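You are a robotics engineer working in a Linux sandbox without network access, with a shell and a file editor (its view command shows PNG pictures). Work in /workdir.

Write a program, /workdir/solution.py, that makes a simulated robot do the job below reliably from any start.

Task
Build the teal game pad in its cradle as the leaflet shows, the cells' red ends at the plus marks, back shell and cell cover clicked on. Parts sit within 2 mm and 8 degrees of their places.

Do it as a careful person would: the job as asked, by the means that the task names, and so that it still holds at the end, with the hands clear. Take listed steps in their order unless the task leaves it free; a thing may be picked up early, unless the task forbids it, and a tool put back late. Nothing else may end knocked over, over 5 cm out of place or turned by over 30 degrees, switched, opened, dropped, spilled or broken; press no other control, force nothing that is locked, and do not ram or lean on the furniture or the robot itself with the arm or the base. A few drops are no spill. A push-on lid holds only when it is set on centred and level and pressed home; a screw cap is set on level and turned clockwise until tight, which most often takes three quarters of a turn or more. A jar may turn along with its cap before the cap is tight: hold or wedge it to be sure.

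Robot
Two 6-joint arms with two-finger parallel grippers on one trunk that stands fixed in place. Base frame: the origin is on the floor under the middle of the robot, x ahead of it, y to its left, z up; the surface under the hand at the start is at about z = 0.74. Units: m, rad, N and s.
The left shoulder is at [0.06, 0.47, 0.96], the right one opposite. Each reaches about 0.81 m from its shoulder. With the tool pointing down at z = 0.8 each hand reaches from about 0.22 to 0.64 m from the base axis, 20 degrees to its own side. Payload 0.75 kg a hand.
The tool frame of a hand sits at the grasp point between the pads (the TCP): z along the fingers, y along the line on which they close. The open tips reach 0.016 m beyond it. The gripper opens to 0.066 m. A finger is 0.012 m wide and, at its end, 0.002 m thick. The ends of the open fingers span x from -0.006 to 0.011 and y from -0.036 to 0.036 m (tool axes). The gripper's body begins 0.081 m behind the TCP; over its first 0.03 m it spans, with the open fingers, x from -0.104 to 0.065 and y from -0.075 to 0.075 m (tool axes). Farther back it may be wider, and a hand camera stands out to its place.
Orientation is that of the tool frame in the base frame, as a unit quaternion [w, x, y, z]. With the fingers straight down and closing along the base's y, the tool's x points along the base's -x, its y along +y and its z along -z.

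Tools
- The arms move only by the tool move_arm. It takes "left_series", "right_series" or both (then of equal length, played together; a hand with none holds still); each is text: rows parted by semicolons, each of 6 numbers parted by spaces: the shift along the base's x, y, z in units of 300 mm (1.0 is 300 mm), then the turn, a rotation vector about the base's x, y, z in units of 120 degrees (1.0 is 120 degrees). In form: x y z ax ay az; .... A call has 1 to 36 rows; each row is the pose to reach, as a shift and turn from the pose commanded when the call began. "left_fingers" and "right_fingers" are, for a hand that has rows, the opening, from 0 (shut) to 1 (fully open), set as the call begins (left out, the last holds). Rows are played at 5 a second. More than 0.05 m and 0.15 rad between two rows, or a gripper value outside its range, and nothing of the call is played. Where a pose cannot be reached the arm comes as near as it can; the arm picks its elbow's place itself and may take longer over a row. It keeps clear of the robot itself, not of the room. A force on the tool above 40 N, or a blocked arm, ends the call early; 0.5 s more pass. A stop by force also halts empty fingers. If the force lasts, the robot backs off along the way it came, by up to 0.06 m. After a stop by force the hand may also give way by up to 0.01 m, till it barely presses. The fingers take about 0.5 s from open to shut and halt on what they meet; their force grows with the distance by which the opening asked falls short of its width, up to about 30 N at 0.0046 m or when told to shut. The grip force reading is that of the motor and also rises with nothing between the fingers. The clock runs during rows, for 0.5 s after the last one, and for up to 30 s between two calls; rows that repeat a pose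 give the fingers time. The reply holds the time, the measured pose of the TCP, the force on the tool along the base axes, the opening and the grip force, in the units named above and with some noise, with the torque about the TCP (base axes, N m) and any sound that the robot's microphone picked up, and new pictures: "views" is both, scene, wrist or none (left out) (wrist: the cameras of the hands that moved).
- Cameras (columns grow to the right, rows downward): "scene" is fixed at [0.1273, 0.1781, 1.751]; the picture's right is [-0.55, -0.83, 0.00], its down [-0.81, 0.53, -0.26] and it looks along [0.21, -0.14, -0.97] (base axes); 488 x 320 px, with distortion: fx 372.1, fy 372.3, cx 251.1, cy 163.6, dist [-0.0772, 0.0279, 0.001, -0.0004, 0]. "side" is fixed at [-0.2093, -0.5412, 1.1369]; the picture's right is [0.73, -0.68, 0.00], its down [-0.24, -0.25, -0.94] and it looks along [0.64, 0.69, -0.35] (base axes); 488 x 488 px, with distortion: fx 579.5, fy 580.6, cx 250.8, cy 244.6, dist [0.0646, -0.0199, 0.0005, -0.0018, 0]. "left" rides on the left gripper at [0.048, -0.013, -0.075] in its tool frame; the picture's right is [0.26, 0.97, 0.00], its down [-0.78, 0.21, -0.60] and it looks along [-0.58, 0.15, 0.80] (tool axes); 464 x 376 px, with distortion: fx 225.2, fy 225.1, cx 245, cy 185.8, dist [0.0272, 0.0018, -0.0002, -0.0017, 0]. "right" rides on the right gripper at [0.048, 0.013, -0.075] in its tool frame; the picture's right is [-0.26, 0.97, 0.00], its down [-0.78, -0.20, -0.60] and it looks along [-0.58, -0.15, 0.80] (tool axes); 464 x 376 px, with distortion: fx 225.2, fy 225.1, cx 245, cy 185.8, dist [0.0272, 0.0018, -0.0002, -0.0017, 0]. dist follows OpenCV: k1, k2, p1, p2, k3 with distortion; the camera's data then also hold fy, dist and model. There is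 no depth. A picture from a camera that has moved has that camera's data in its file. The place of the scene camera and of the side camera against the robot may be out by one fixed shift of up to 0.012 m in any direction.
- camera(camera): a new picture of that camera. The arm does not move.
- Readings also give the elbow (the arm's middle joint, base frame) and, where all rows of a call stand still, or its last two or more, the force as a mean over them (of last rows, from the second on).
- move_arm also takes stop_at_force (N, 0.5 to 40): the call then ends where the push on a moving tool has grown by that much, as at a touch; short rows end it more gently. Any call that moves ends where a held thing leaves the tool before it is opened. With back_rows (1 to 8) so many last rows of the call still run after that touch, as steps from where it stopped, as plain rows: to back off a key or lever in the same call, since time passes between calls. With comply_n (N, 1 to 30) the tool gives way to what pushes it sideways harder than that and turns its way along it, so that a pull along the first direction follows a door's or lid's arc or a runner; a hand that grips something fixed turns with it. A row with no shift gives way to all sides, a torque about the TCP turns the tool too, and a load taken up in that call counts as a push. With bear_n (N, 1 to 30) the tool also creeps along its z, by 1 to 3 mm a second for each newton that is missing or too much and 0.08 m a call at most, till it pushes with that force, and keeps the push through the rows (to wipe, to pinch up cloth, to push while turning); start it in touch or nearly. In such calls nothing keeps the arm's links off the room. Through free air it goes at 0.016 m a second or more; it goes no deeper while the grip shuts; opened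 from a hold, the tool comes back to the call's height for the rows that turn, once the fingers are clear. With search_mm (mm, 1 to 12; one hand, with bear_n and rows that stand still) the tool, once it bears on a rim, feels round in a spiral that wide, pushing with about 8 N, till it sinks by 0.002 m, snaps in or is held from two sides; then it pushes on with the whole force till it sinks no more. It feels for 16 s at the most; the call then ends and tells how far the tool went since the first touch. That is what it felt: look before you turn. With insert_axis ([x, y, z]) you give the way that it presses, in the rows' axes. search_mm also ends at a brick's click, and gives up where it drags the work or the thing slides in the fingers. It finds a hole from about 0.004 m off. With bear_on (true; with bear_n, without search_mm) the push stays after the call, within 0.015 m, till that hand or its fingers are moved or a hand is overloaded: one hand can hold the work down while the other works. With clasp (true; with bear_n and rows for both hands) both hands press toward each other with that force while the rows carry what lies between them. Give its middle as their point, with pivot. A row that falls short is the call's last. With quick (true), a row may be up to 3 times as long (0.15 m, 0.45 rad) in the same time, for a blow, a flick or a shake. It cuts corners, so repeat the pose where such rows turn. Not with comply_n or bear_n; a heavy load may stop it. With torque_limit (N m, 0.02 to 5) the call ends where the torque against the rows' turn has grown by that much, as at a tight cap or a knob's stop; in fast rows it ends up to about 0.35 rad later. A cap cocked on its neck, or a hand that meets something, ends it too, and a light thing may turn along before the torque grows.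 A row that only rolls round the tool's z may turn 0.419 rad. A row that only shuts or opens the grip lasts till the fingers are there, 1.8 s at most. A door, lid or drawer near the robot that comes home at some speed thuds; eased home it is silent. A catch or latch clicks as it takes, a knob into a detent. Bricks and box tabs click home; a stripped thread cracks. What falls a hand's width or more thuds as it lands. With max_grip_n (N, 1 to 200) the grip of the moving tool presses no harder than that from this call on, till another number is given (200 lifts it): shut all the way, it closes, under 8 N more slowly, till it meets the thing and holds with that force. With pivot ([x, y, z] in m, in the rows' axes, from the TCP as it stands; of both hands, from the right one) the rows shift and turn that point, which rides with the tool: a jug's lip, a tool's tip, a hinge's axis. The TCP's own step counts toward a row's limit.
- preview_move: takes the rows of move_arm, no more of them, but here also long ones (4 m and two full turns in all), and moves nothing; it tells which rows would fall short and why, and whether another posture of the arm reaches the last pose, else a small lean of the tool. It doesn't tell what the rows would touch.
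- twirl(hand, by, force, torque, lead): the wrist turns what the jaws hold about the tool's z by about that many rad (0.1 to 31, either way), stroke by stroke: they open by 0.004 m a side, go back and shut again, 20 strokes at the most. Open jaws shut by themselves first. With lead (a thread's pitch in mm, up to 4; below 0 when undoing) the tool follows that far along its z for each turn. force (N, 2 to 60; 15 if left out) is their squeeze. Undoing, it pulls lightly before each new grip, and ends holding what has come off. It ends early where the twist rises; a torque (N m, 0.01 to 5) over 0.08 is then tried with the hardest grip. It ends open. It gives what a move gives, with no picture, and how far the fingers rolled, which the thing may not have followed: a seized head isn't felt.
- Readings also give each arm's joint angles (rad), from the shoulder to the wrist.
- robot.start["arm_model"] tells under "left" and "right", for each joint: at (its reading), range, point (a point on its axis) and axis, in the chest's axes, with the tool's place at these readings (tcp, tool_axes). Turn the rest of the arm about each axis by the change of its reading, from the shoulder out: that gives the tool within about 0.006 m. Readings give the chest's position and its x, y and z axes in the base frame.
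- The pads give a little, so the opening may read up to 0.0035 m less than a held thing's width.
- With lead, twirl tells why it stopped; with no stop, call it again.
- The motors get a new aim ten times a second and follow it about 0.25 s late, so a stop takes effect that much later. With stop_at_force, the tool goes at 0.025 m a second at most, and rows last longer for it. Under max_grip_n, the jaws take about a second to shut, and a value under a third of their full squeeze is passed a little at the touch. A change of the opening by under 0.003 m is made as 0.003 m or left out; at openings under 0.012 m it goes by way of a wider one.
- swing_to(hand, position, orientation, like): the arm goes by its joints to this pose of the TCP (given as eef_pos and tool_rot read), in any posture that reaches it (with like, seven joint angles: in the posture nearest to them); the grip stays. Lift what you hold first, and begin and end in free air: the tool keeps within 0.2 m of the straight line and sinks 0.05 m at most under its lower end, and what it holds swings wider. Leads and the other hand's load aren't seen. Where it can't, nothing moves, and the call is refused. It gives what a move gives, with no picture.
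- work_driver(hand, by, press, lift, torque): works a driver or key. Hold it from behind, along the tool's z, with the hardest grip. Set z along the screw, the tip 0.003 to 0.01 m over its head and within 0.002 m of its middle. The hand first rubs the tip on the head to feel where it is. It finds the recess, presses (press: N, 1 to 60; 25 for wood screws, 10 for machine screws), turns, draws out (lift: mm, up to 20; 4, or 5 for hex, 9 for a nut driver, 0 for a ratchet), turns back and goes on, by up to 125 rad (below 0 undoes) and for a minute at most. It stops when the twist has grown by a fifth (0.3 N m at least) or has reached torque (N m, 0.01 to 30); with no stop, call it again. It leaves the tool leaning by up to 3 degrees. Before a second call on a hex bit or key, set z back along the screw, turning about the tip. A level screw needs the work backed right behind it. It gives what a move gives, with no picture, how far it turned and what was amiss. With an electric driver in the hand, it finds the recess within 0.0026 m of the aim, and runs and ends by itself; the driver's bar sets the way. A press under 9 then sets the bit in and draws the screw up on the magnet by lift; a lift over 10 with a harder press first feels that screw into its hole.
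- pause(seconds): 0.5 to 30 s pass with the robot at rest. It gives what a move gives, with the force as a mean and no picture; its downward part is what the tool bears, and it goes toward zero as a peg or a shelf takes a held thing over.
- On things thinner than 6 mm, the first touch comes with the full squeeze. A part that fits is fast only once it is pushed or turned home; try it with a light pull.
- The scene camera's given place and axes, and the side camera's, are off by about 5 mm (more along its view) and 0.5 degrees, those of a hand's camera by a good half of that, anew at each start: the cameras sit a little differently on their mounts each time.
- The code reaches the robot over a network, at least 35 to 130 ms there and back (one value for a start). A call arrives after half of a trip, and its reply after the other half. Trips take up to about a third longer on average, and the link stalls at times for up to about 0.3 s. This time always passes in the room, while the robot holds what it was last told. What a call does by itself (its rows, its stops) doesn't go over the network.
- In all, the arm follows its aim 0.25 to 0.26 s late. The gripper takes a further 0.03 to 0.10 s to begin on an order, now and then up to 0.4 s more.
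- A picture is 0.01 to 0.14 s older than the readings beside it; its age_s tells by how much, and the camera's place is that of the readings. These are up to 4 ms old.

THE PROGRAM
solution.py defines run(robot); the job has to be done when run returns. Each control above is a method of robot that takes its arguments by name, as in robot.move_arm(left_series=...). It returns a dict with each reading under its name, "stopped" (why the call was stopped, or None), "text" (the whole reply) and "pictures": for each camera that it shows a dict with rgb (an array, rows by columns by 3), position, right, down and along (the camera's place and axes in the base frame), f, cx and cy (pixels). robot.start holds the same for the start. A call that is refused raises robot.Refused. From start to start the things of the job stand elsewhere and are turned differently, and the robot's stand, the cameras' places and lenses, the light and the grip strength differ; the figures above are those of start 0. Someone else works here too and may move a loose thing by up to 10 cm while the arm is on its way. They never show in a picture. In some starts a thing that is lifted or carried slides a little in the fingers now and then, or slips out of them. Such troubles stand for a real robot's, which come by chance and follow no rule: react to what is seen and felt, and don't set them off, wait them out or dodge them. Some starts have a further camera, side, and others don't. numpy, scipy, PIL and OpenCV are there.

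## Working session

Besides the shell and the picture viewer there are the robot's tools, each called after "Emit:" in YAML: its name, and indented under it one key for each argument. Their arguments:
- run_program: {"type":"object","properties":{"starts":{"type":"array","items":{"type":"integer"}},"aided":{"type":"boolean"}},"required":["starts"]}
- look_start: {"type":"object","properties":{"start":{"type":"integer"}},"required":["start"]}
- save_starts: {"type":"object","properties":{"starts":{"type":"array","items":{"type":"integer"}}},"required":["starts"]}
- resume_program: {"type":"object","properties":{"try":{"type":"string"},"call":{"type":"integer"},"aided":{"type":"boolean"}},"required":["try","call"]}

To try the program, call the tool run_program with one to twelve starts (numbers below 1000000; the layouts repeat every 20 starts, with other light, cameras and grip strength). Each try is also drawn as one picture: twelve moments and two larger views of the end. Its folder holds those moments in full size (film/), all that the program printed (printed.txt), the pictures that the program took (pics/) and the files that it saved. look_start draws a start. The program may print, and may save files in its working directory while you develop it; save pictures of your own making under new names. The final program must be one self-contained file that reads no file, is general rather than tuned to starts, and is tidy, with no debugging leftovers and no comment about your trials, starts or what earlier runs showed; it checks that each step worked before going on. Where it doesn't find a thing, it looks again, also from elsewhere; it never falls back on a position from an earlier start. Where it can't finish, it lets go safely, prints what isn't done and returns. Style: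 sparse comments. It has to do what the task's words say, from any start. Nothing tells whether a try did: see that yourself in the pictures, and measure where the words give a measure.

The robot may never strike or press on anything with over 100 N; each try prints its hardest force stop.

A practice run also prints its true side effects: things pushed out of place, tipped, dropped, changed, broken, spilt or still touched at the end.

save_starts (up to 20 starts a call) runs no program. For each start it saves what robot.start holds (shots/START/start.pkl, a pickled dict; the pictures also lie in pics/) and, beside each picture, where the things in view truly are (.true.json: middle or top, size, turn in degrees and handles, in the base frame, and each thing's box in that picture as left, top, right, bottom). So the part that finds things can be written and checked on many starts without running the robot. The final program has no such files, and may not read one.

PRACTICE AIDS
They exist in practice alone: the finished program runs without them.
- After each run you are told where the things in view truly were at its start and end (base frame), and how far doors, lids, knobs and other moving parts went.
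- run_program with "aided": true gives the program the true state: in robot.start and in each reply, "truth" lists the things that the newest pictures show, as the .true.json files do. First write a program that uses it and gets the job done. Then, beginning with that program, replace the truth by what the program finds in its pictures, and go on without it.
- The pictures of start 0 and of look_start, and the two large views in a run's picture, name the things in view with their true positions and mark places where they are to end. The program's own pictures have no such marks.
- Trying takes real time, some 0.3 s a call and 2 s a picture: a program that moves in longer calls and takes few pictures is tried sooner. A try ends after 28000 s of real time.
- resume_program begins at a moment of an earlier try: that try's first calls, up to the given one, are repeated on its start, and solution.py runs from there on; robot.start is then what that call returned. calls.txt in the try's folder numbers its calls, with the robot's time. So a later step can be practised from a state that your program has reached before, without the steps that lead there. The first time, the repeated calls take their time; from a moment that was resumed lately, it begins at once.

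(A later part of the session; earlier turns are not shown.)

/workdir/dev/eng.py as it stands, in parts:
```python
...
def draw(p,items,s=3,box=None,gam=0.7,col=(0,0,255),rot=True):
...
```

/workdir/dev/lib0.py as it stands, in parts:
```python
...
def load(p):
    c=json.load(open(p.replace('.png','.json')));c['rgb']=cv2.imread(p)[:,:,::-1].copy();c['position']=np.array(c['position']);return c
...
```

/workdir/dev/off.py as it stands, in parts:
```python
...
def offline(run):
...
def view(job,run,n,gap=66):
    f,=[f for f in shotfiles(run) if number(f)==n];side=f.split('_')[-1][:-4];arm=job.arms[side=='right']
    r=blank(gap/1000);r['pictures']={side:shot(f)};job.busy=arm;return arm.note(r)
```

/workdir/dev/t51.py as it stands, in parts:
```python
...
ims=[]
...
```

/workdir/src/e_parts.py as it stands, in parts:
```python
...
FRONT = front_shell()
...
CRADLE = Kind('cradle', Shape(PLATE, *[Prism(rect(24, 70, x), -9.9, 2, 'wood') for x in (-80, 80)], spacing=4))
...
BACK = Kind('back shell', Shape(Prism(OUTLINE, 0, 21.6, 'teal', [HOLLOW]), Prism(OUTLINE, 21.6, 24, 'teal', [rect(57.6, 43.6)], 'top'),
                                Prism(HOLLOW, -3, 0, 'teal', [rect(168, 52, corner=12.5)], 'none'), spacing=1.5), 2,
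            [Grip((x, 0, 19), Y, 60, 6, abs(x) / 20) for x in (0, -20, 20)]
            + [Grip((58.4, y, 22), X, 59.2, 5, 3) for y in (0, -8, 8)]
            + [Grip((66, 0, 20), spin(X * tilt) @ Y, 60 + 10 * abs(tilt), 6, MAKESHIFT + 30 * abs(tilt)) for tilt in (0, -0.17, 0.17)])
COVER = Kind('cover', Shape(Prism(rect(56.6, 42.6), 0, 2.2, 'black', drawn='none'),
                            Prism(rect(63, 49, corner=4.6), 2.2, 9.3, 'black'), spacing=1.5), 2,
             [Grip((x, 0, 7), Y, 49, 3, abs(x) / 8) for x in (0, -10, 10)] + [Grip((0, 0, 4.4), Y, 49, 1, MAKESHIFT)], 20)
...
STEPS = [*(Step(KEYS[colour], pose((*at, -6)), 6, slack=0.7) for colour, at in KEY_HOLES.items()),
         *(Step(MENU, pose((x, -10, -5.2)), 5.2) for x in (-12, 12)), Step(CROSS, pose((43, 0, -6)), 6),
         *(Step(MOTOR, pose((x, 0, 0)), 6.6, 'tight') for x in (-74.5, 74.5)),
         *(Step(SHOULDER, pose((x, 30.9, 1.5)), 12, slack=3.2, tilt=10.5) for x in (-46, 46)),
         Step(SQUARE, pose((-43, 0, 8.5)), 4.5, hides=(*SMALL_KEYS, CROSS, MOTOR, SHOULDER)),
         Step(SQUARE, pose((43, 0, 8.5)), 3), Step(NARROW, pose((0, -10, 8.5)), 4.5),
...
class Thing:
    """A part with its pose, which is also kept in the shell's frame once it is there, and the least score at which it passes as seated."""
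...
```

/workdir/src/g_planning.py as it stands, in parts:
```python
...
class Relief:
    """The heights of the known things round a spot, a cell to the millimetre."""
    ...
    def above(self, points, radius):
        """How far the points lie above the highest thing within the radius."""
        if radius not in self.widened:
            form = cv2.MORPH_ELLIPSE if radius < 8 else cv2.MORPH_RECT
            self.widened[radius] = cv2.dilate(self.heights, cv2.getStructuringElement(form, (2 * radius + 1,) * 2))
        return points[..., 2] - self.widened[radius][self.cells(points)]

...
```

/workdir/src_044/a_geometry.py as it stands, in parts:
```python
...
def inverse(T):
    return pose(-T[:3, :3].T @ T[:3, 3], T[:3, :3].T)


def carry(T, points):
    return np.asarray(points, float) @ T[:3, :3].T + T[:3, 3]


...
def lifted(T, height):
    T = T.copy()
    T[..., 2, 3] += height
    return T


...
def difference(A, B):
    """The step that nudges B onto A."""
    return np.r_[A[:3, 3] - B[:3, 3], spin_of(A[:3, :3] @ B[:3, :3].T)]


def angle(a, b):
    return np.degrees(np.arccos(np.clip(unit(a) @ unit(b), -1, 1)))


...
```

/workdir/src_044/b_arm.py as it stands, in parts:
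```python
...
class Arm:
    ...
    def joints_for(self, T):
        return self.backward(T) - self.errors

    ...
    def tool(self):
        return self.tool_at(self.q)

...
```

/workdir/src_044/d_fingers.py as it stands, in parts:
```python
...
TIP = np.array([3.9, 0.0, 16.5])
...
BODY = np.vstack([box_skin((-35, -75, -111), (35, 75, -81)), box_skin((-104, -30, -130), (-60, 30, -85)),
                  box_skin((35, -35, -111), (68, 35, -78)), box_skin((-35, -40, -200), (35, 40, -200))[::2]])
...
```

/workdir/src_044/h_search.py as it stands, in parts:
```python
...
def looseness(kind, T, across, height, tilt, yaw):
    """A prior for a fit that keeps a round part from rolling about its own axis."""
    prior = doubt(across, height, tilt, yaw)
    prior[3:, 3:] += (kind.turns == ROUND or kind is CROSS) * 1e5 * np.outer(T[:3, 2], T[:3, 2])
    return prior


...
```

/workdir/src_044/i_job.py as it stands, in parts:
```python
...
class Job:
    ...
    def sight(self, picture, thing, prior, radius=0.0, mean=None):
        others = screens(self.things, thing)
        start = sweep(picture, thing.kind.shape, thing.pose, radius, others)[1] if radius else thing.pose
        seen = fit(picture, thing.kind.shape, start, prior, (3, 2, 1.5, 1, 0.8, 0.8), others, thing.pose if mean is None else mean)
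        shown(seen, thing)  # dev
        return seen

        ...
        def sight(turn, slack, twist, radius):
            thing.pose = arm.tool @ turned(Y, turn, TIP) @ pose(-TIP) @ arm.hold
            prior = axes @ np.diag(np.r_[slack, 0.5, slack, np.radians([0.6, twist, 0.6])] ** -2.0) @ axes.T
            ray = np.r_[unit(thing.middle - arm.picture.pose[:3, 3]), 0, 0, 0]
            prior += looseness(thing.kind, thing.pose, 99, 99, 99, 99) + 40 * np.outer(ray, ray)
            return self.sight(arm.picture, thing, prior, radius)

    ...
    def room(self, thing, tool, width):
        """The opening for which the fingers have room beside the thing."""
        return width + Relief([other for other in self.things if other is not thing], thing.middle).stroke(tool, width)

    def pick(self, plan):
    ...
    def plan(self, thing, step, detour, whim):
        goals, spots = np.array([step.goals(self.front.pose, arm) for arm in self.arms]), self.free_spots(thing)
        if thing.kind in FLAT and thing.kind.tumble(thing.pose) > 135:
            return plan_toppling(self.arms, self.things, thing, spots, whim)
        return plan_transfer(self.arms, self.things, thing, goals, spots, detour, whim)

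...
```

View /workdir/sheet.png

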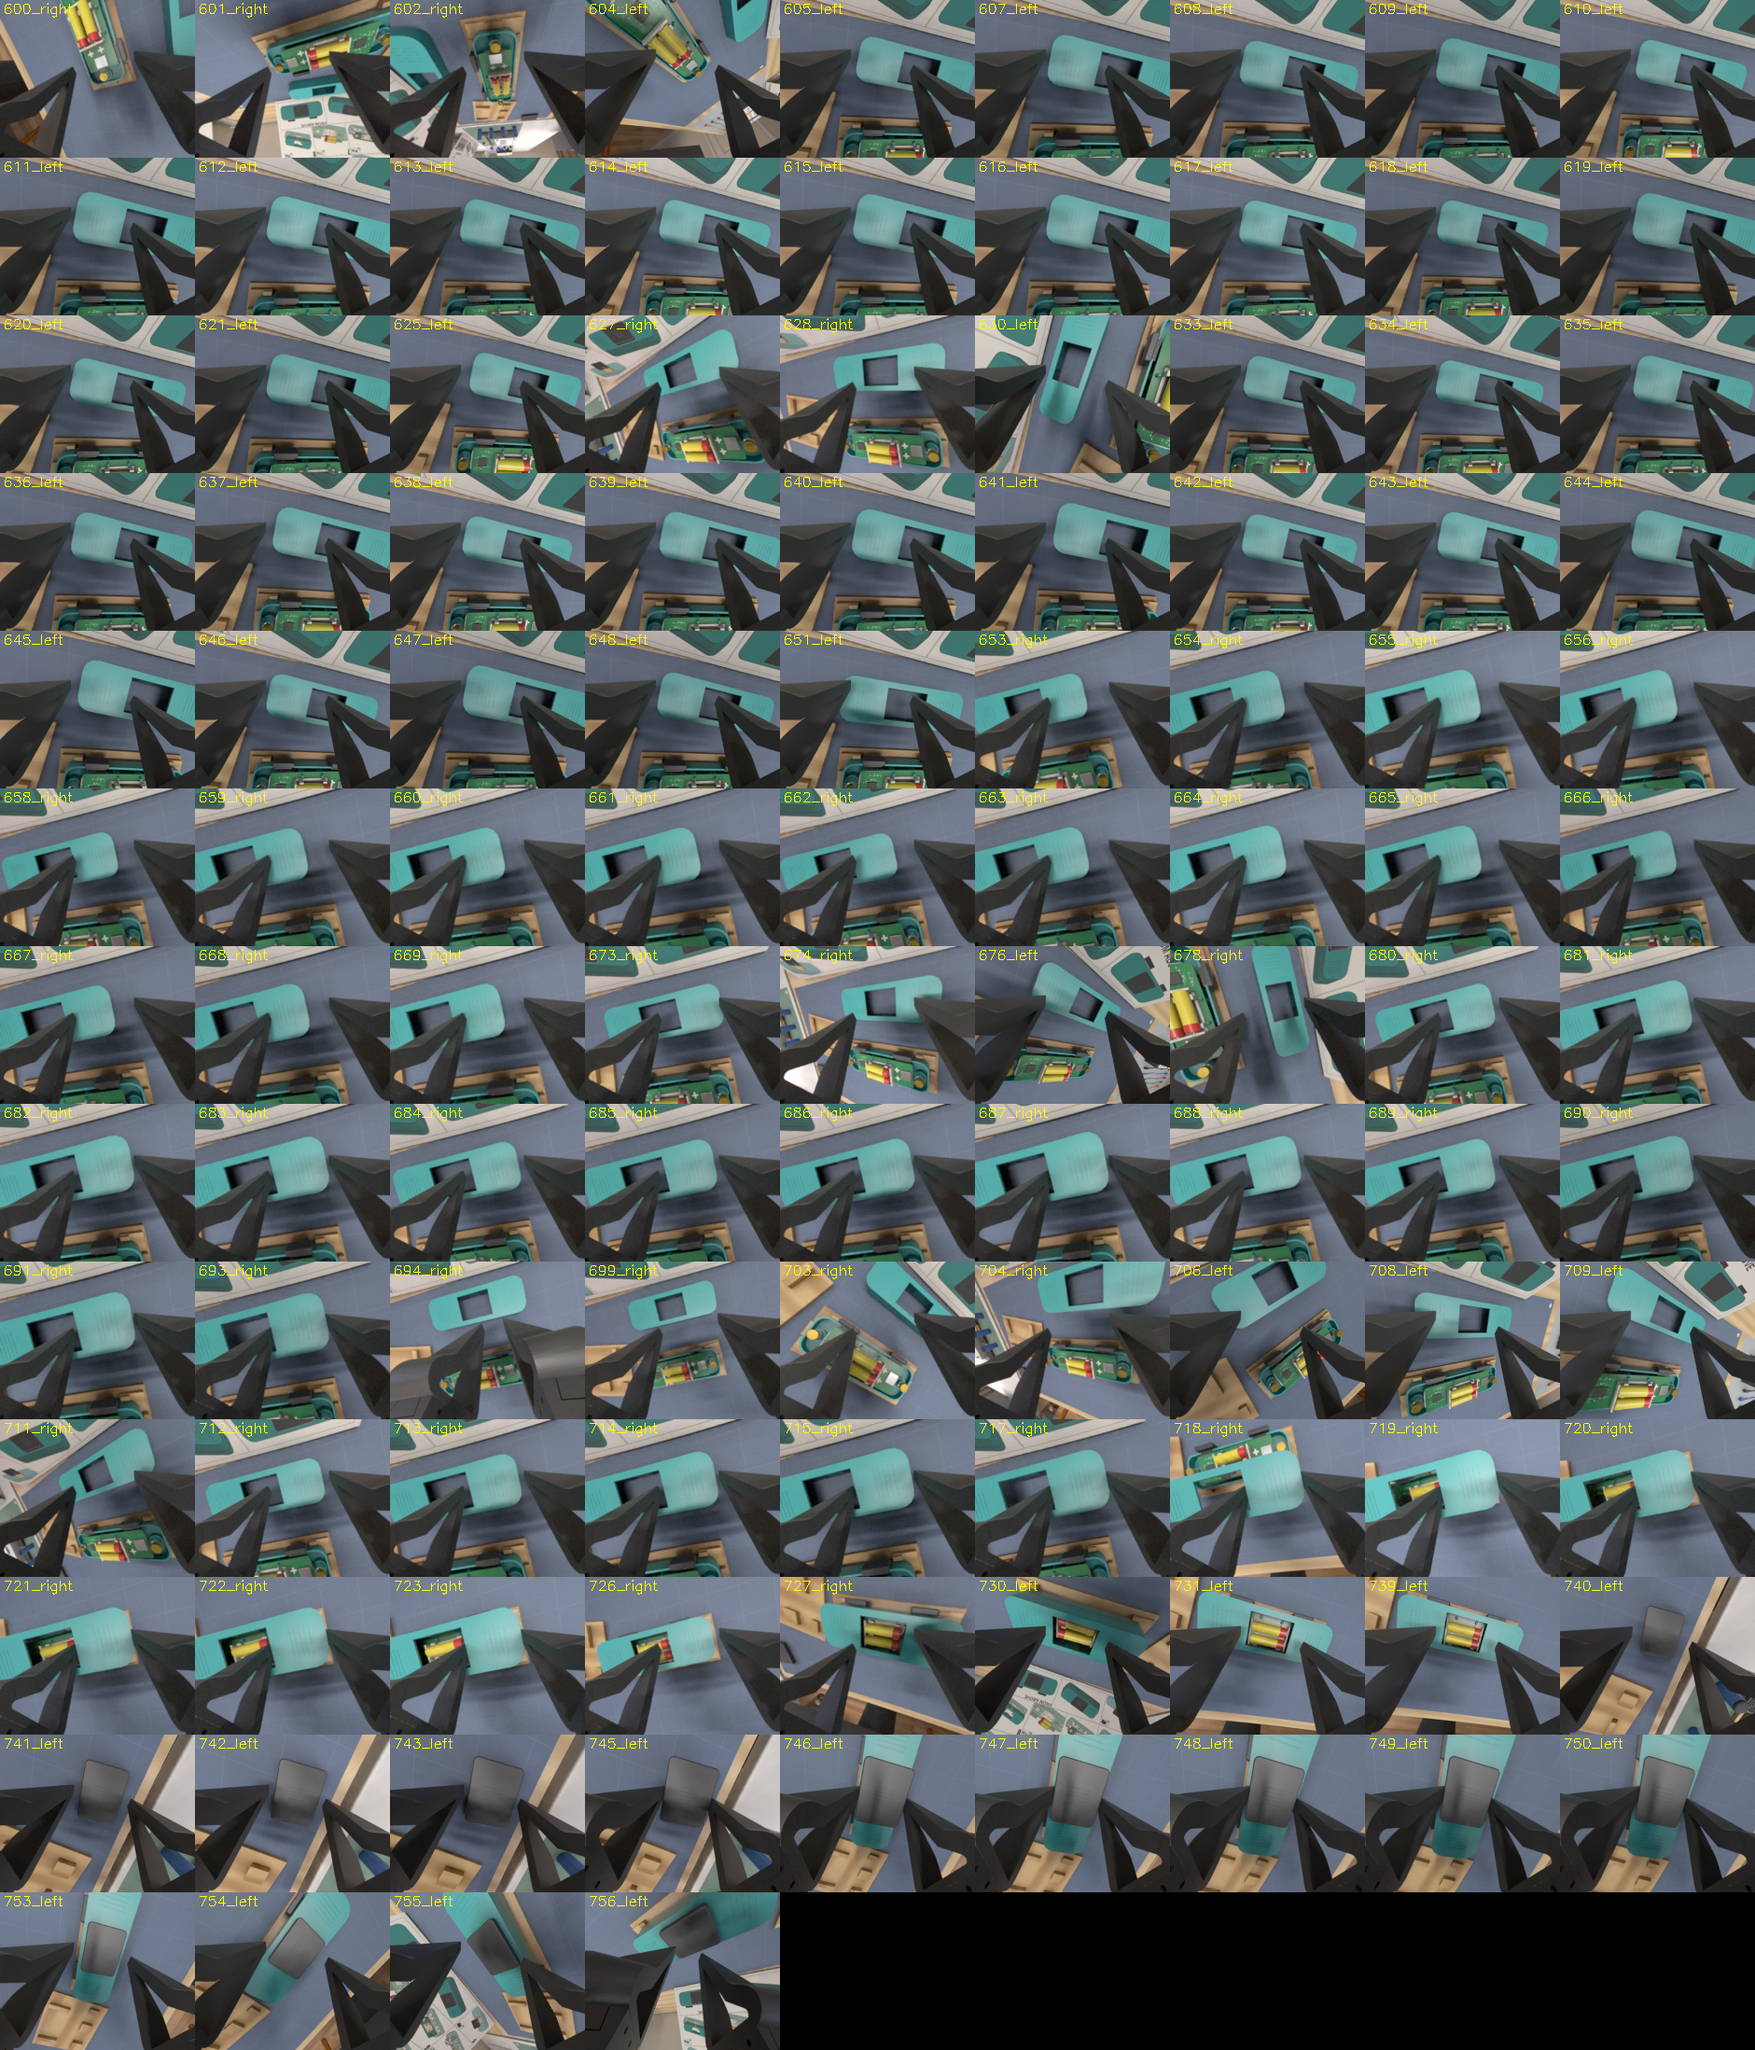

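```bash
cd /workdir && sed -n 20,45p dev/eng.py; cat > dev/t132.py <<'EOF'
exec(open('/workdir/dev/off.py').read())
run='044_start607';job=offline(run)
back,=[t for t in job.things if t.kind is BACK];job.things=[t for t in job.things if t.kind in (FRONT,CRADLE,BACK)]
known=back.pose;ims=[]
for seq in ((605,607,608,609,610,611,612,613),(653,654,655,656,658,659,660,661)):
    back.pose=known
    for n in seq:
        p=view(job,run,n);arm=p.arm
        seen=job.sight(p,back,looseness(BACK,known,8,0.5,0.5,8),10 if n==seq[0] else 2,known)
        back.pose=seen.pose
        tips=carry(inverse(seen.pose)@arm.tool,[TIP+Y*33,TIP-Y*33])
        print(n,'%.2f'%seen.support,seen.count,difference(seen.pose,known)*[1,1,1,57,57,57],'tips',tips.ravel(),'q',arm.q)
        ims.append(draw(p,[(BACK.shape,seen.pose)],s=1,rot=False))
cv2.imwrite('sheet.png',np.vstack([np.hstack(ims[i:i+4]) for i in range(0,16,4)]))
EOF
python dev/t132.py
```

```text
    im=cv2.warpAffine(im,M,(int((x1-x0)*s),int((y1-y0)*s)),flags=cv2.INTER_CUBIC)
    for it in items:
        if isinstance(it,tuple):
            sh,T=it[:2];k=visible_edges(p,sh,T,it[2] if len(it)>2 else ());uv=p.project(carry(T,sh.points[k]))
        else: uv=it
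        for u in uv@M[:,:2].T+M[:,2]:
            if 0<=u[0]<im.shape[1]-1 and 0<=u[1]<im.shape[0]-1: im[int(u[1]):int(u[1])+2,int(u[0]):int(u[0])+2]=col
    return im[::-1,::-1].copy() if rot else im
def tile(ims,cols,out='/workdir/tmp/a.png'):
    H=max(i.shape[0] for i in ims);W=max(i.shape[1] for i in ims)
    ims=[cv2.copyMakeBorder(i,0,H-i.shape[0],0,W-i.shape[1],0) for i in ims]
    while len(ims)%cols: ims.append(ims[0]*0)
    cv2.imwrite(out,np.vstack([np.hstack(ims[i:i+cols]) for i in range(0,len(ims),cols)]))
def label(im,t): cv2.putText(im,str(t),(3,14),0,0.5,(0,255,255),1);return im
def darkmask(p):
    s=cv2.GaussianBlur(p.rgb.astype(np.float32),(0,0),1.2);mx=s.max(2);mn=s.min(2)
    m=((mx<np.percentile(mx,90)*0.5)&(mx-mn<0.3*mx+4)).astype(np.uint8)
    m=cv2.morphologyEx(m,cv2.MORPH_OPEN,np.ones((7,7)));p.masked=cv2.dilate(m,np.ones((7,7)))
def simplefit(p,sh,T,spreads=(5,3,2,1.3,1,0.8),others=(),sig=(30,30,30,.2,.2,.2)):
    T0=T;I=np.diag(1/np.array(sig,float)**2)
    for sp in spreads:
        k=visible_edges(p,sh,T,others)
        if len(k)<8: return T,0,0
        for it in range(3):
            r,w,J=edge_equations(p,T,sh.points[k],sh.tangents[k],sp)
            d=np.zeros(6);e=difference(T0,T)
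605 0.92 315 [ 2.35  0.82  0.31 -0.13  0.18  0.12] tips [25.63  0.64 52.6  91.63  0.55 52.49] q [ 0.74  1.11  0.66 -0.29  0.9  -2.41]
607 0.90 282 [ 2.41  0.77 -0.2  -0.15  0.08  0.08] tips [24.33 -1.93 38.19 90.33 -2.15 37.79] q [ 0.74  1.14  0.63 -0.29  0.88 -2.41]
608 0.89 327 [ 2.64  0.13 -0.45 -0.12  0.2   0.03] tips [20.03 -5.83 52.08 86.02 -5.56 50.76] q [ 0.74  1.14  0.61 -0.3   0.89 -2.39]
609 0.89 308 [ 2.37  0.4  -0.46 -0.17  0.16  0.03] tips [22.01 -4.05 45.72 88.01 -4.05 44.88] q [ 0.74  1.14  0.62 -0.3   0.89 -2.4 ]
610 0.92 329 [ 3.4   0.14  0.42 -0.1   0.15  0.03] tips [24.32 -1.51 62.49 90.31 -1.14 62.33] q [ 0.74  1.12  0.59 -0.28  0.95 -2.43]
611 0.91 280 [ 2.37  0.5  -0.07 -0.13  0.05  0.1 ] tips [24.34 -0.77 38.56 90.34 -1.11 38.49] q [ 0.74  1.14  0.63 -0.29  0.89 -2.41]
612 0.89 290 [ 2.43  0.49 -0.28 -0.14  0.09  0.07] tips [23.41 -4.94 42.18 89.41 -4.9  41.58] q [ 0.74  1.15  0.63 -0.31  0.88 -2.39]
613 0.87 326 [ 2.34  0.25 -0.65 -0.11  0.19  0.02] tips [20.91 -7.08 50.59 86.89 -6.82 49.01] q [ 0.74  1.14  0.61 -0.3   0.88 -2.39]
653 0.43 322 [-7.98  1.31 -0.34  0.16 -0.06  4.69] tips [-96.     0.03  47.66 -30.    -0.41  47.87] q [ 0.76  1.07  0.76 -0.47  0.98 -2.16]
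654 0.46 280 [-7.68  3.17 -0.5   0.38 -0.11  4.79] tips [-94.09  -1.13  32.92 -28.09  -1.22  32.49] q [ 0.76  1.12  0.71 -0.47  0.98 -2.16]
655 0.46 277 [-7.57  1.8  -0.33  0.47 -0.1   4.89] tips [-91.72  -1.82  27.63 -25.72  -1.76  27.65] q [ 0.76  1.12  0.73 -0.48  0.95 -2.15]
656 0.45 286 [-5.64  1.72 -0.53  0.25 -0.13  4.75] tips [-88.68  -2.67  26.03 -22.69  -2.53  27.49] q [ 0.76  1.13  0.72 -0.48  0.94 -2.15]
658 0.42 329 [-5.26  0.86 -0.57  0.21 -0.04  4.83] tips [-87.5   -2.95  46.06 -21.53  -2.85  47.9 ] q [ 0.76  1.09  0.72 -0.47  0.96 -2.16]
659 0.46 272 [-5.32  2.62 -0.45  0.35 -0.09  4.86] tips [-94.48  -1.43  29.27 -28.48  -1.56  29.1 ] q [ 0.76  1.13  0.71 -0.47  0.97 -2.17]
660 0.45 278 [-5.14  2.76 -0.54  0.33 -0.08  4.85] tips [-91.85  -1.72  27.64 -25.85  -1.81  27.92] q [ 0.76  1.14  0.69 -0.47  0.97 -2.17]
661 0.45 281 [-4.59  2.2  -0.35  0.44 -0.08  4.87] tips [-90.1   -1.99  26.9  -24.1   -2.07  27.4 ] q [ 0.76  1.14  0.7  -0.47  0.96 -2.16]
```

View /workdir/sheet.png

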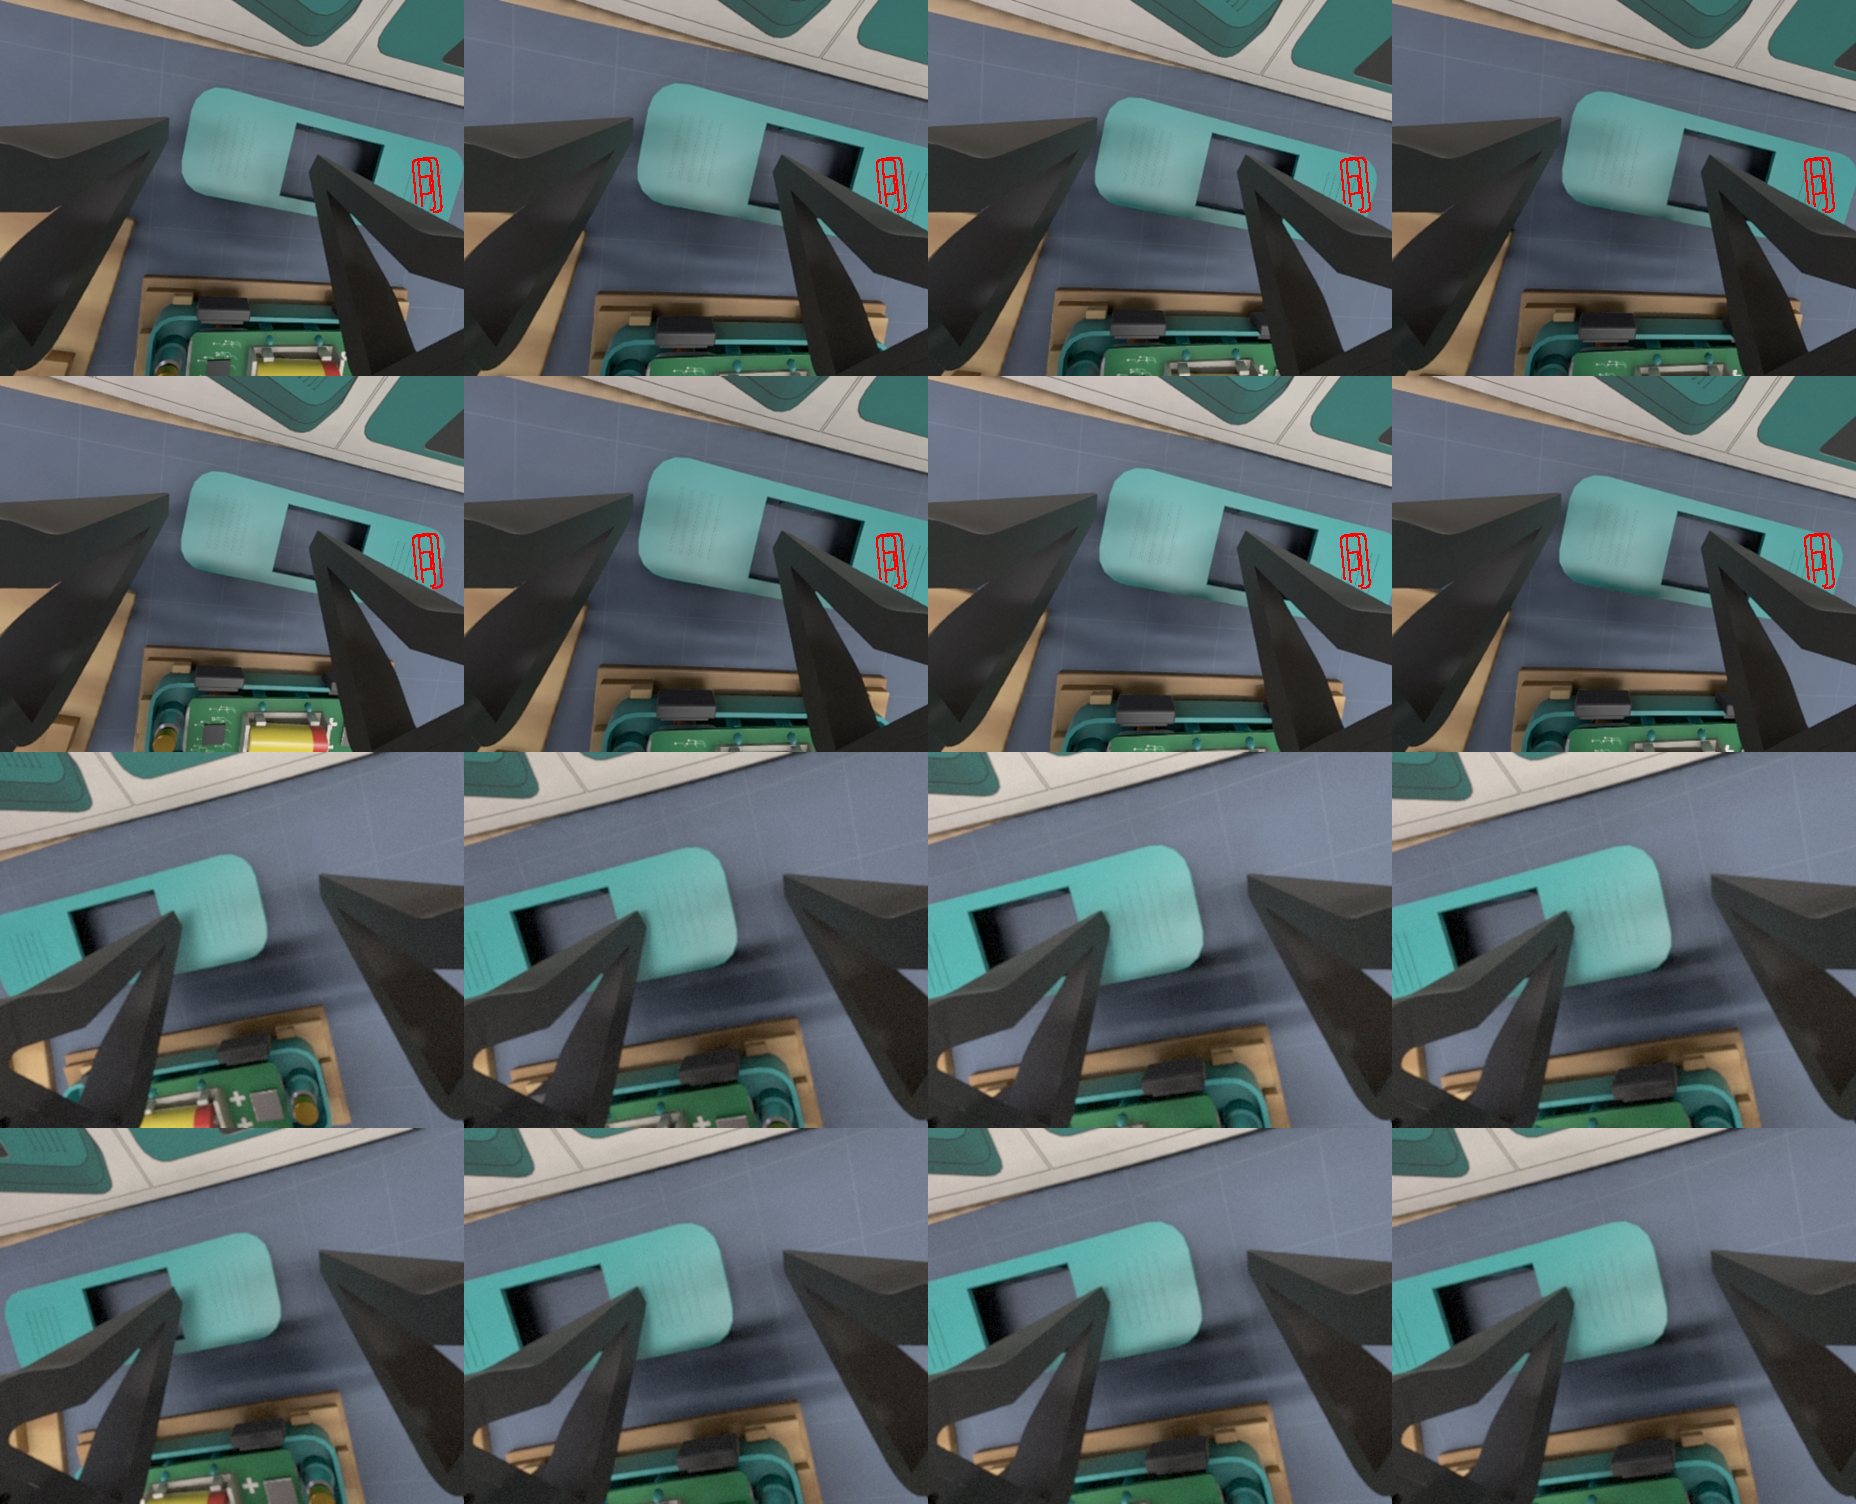

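```bash
cd /workdir && cat > dev/t133.py <<'EOF'
import pickle,glob,numpy as np
np.set_printoptions(precision=3,suppress=True,linewidth=200)
rows=[]
for f in sorted(glob.glob('/workdir/runs/0[234]*/log.pkl')):
    if not any(f'/0{k}_' in f for k in (27,28,29,30,38,39,41,43,46)): continue
    h=open(f,'rb')
    try:
        while True:
            l=pickle.load(h)
            if l['what']=='follow' and l['free']: rows.append((f.split('/')[-2],l['call'],l['side'],l['path'][-1],l['q']))
    except Exception: pass
P=np.array([r[3] for r in rows]);Q=np.array([r[4] for r in rows]);E=Q-P
print(len(rows))
for lo in np.arange(0.9,1.22,0.04):
    s=''
    for a in (-1,0,0.3,0.5,0.65,0.8):
        b={-1:0,0:0.3,0.3:0.5,0.5:0.65,0.65:0.8,0.8:2}[a]
        k=(P[:,1]>=lo)&(P[:,1]<lo+0.04)&(P[:,0]>=a)&(P[:,0]<b)
        s+='  %4d %6.1f %5.1f |'%(k.sum(),1000*E[k,1].mean(),1000*E[k,1].std()) if k.sum() else ' '*20+'|'
    print('%.2f'%lo,s)
k=np.flatnonzero((E[:,1]<-0.025)&(P[:,1]>1))
for i in k[:40]: print(rows[i][:3],P[i],E[i])
EOF
python dev/t133.py
```

```text
16271
0.90                     |    54    0.6   4.6 |    89    0.1   4.6 |   150    0.0   4.8 |   423   -0.7   4.8 |   509   -0.4   4.8 |
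0.94                     |    44   -0.8   5.8 |    65    0.3   5.1 |   226    0.6   5.3 |   479   -0.0   4.9 |   476    0.0   4.9 |
0.98                     |    13    1.4   4.4 |    42    0.2   6.0 |   263   -0.7   5.4 |   445    0.3   4.9 |   379   -0.0   5.0 |
1.02                     |    28    0.5   4.9 |    31   -2.8   7.4 |   202    0.0   6.1 |   262   -0.1   5.2 |   242    0.1   5.3 |
1.06                     |     6    1.5   4.7 |    34    1.7   4.6 |   102   -0.5   7.6 |   117    0.9   5.4 |    87    0.6   5.7 |
1.10                     |     2   -3.4   3.0 |    14    2.0   6.3 |    33   -0.2   6.2 |    54    2.3   6.2 |    26    0.9   5.1 |
1.14                     |     1   -4.6   0.0 |    11   -0.3   4.6 |    11    7.2  10.2 |    20    1.0   7.8 |    10   -1.9   3.8 |
1.18                     |                    |                    |     7    1.1   8.3 |    13    1.2   7.1 |     6   -0.7  17.5 |
('028_start67', 558, 'right') [ 0.782  1.095  0.694 -0.487  1.055 -2.085] [ 0.001 -0.025  0.059 -0.01  -0.034  0.021]
('029_start94', 773, 'left') [ 0.642  1.099  0.666  0.052  0.764 -2.596] [ 0.001 -0.026  0.062 -0.002 -0.038 -0.004]
('029_start94', 788, 'left') [ 0.642  1.099  0.665  0.052  0.765 -2.596] [ 0.001 -0.031  0.075  0.008 -0.052 -0.005]
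('041_start702', 399, 'left') [ 1.015  1.21   0.503 -0.132  1.626 -0.601] [-0.004 -0.028  0.015  0.002 -0.017 -0.004]
```

```bash
cd /workdir && cat > dev/t134.py <<'EOF'
exec(open('/workdir/dev/off.py').read())
np.set_printoptions(precision=3,suppress=True,linewidth=200)
run='044_start607';job=offline(run)
back,=[t for t in job.things if t.kind is BACK]
job.things=[t for t in job.things if t.kind in (FRONT,CRADLE,BACK,COVER)]+[Thing(s.kind,job.surveyed@s.seat,s,s.seat) for s in STEPS[:17]]
p=job.plan(back,STEPS[17],3,0);arm=p.arm
print(arm.side,p.cost,p.seats,carry(p.grasp,TIP),'lean',angle(p.pick[:3,2],-Z),'errors',arm.errors)
for h in (33,13,7.5,0): print(h,arm.joints_for(lifted(p.pick,h)))
R=Relief([t for t in job.things if t is not back],back.middle)
for n in (605,607,608,609,610,611,612,613,614,615,616,617,618,619,620,621,633,634,635,636,637,638,639,640,641,642,643,644,645,646,647,648):
    v=view(job,run,n);a=v.arm;pts=carry(a.tool,BODY);room=R.above(pts,16)
    print(n,a.q,carry(a.tool,TIP).round(1),'room %.0f'%room.min(),pts[room.argmin()].round(),'lean %.1f'%angle(a.tool[:3,2],-Z))
EOF
python dev/t134.py; sed -n '/^5[3-9][0-9] /p' runs/044_start607/calls.txt | tr '\n' ';' | cut -c1-1800
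```

```text
left 13.203579529718578 True [58.4   -1.    20.268] lean 30.66731233845753 errors [ 0.01   0.004  0.004 -0.087  0.057  0.095]
33 [ 0.744  1.113  0.644 -0.296  0.913 -2.41 ]
13 [ 0.744  1.145  0.649 -0.306  0.88  -2.393]
7.5 [ 0.744  1.154  0.649 -0.308  0.872 -2.388]
0 [ 0.744  1.168  0.647 -0.312  0.861 -2.383]
605 [ 0.74   1.105  0.661 -0.293  0.902 -2.409] [603.7  55.6 794.8] room 42 [457.  38. 828.] lean 30.6
607 [ 0.739  1.145  0.634 -0.293  0.884 -2.407] [606.4  53.8 779.8] room 27 [460.  37. 813.] lean 30.8
608 [ 0.743  1.14   0.608 -0.302  0.892 -2.394] [609.9  48.7 793.1] room 37 [463.  31. 823.] lean 32.2
609 [ 0.741  1.142  0.621 -0.297  0.888 -2.402] [608.2  51.1 786.9] room 32 [461.  34. 818.] lean 31.5
610 [ 0.74   1.123  0.591 -0.28   0.954 -2.427] [606.5  53.5 804.9] room 52 [460.  35. 838.] lean 30.5
611 [ 0.741  1.145  0.63  -0.293  0.893 -2.41 ] [605.2  53.6 780.4] room 28 [459.  37. 814.] lean 30.6
612 [ 0.74   1.145  0.627 -0.308  0.879 -2.394] [609.2  52.4 783.6] room 28 [462.  35. 814.] lean 31.8
613 [ 0.74   1.14   0.615 -0.301  0.881 -2.394] [610.9  49.6 791.3] room 35 [464.  32. 821.] lean 32.2
614 [ 0.739  1.13   0.587 -0.29   0.937 -2.413] [609.8  52.6 803.4] room 49 [463.  34. 835.] lean 31.4
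615 [ 0.74   1.143  0.631 -0.302  0.888 -2.403] [607.   53.9 782.1] room 28 [460.  37. 814.] lean 31.1
616 [ 0.74   1.145  0.626 -0.297  0.883 -2.403] [607.6  51.6 782.9] room 29 [461.  35. 814.] lean 31.3
617 [ 0.74   1.141  0.607 -0.3    0.879 -2.403] [612.2  48.  793.3] room 36 [465.  32. 822.] lean 32.6
618 [ 0.739  1.122  0.607 -0.288  0.911 -2.421] [610.3  50.3 803.6] room 48 [463.  34. 834.] lean 31.8
619 [ 0.74   1.146  0.629 -0.299  0.888 -2.4  ] [606.6  53.3 781. ] room 27 [460.  36. 813.] lean 31.0
620 [ 0.741  1.137  0.607 -0.3    0.888 -2.403] [611.4  48.3 795.8] room 39 [464.  32. 825.] lean 32.5
621 [ 0.74   1.145  0.617 -0.298  0.889 -2.405] [608.7  51.3 786.2] room 32 [462.  35. 817.] lean 31.5
633 [ 0.745  1.133  0.585 -0.296  0.942 -2.406] [607.8  51.1 802.6] room 48 [461.  32. 834.] lean 31.3
634 [ 0.74   1.132  0.58  -0.288  0.916 -2.417] [612.4  47.3 806.8] room 50 [465.  31. 836.] lean 32.4
635 [ 0.739  1.141  0.606 -0.294  0.907 -2.411] [609.2  52.2 791.2] room 37 [462.  35. 823.] lean 31.3
636 [ 0.741  1.143  0.61  -0.293  0.894 -2.412] [608.9  49.9 789.4] room 35 [462.  34. 820.] lean 31.6
637 [ 0.742  1.135  0.601 -0.282  0.958 -2.439] [602.6  56.3 792.9] room 42 [457.  39. 828.] lean 29.4
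638 [ 0.742  1.131  0.586 -0.293  0.927 -2.416] [610.5  49.6 804.6] room 49 [463.  33. 835.] lean 31.9
639 [ 0.74   1.143  0.606 -0.295  0.916 -2.414] [607.8  53.6 789.6] room 36 [461.  36. 822.] lean 30.9
640 [ 0.739  1.147  0.624 -0.292  0.887 -2.412] [607.1  52.2 782. ] room 28 [460.  36. 814.] lean 31.0
641 [ 0.739  1.139  0.624 -0.276  0.939 -2.441] [600.5  58.5 782.1] room 33 [455.  42. 819.] lean 28.7
642 [ 0.743  1.137  0.596 -0.297  0.915 -2.409] [609.3  49.9 797.6] room 42 [462.  33. 828.] lean 31.7
643 [ 0.739  1.144  0.606 -0.286  0.908 -2.413] [608.   51.8 789.2] room 36 [461.  35. 822.] lean 30.9
644 [ 0.741  1.145  0.618 -0.29   0.892 -2.41 ] [607.2  50.9 785.2] room 32 [460.  35. 817.] lean 31.1
645 [ 0.74   1.139  0.63  -0.281  0.934 -2.426] [600.1  58.4 780.7] room 32 [455.  40. 817.] lean 28.8
646 [ 0.742  1.136  0.587 -0.298  0.914 -2.407] [611.2  48.6 801.6] room 45 [464.  31. 831.] lean 32.3
647 [ 0.74   1.147  0.623 -0.289  0.897 -2.409] [605.5  52.8 781.3] room 29 [459.  36. 815.] lean 30.5
648 [ 0.739  1.14   0.601 -0.294  0.905 -2.409] [610.5  51.  794.4] room 39 [463.  34. 825.] lean 31.7
530 1488.2 s move_arm;531 1490.0 s move_arm;532 1491.7 s move_arm;533 1493.5 s move_arm;534 1494.4 s move_arm;535 1496.0 s move_arm;536 1498.5 s move_arm;537 1503.4 s move_arm;538 1507.2 s move_arm;539 1514.2 s move_arm;540 1518.6 s move_arm;541 1522.6 s move_arm;542 1527.0 s move_arm;543 1532.0 s move_arm;544 1536.4 s move_arm;545 1541.5 s move_arm;546 1552.7 s move_arm;547 1554.5 s move_arm;548 1556.7 s move_arm;549 1561.9 s move_arm;550 1564.3 s move_arm;551 1566.8 s move_arm;552 1569.0 s move_arm;553 1572.8 s move_arm;554 1575.2 s move_arm;555 1577.4 s move_arm;556 1579.8 s move_arm;557 1583.7 s move_arm;558 1586.1 s move_arm;559 1588.3 s move_arm;560 1590.5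 s move_arm;561 1596.1 s move_arm;562 1600.0 s move_arm;563 1601.1 s move_arm;564 1602.9 s move_arm;565 1605.0 s move_arm;566 1611.2 s move_arm;567 1617.2 s move_arm;568 1619.1 s move_arm;569 1625.3 s move_arm;570 1629.2 s move_arm;571 1639.1 s move_arm;572 1640.5 s move_arm;573 1643.0 s move_arm;574 1649.0 s move_arm;575 1653.8 s move_arm;576 1656.2 s move_arm;577 1658.2 s move_arm;578 1664.0 s move_arm;579 1668.6 s move_arm;580 1671.0 s move_arm;581 1672.6 s move_arm;582 1677.6 s move_arm;583 1682.4 s move_arm;584 1684.8 s move_arm;585 1686.4 s move_arm;586 1691.8 s move_arm;587 1694.8 s move_arm;588 1701.3 s move_arm;589 1702.5 s swing_to;590 1708.6 s move_arm;591 1715.0 s move_arm;592 1721.4 s move_arm;593 1723.2 s move_arm;594 1725.0 s move_arm;595 1726.8 s move_arm;596 1729.0 s move_arm;597 1730.6 s move_arm;598 1731.8 s move_arm;599 1733.8 s move_arm;
```

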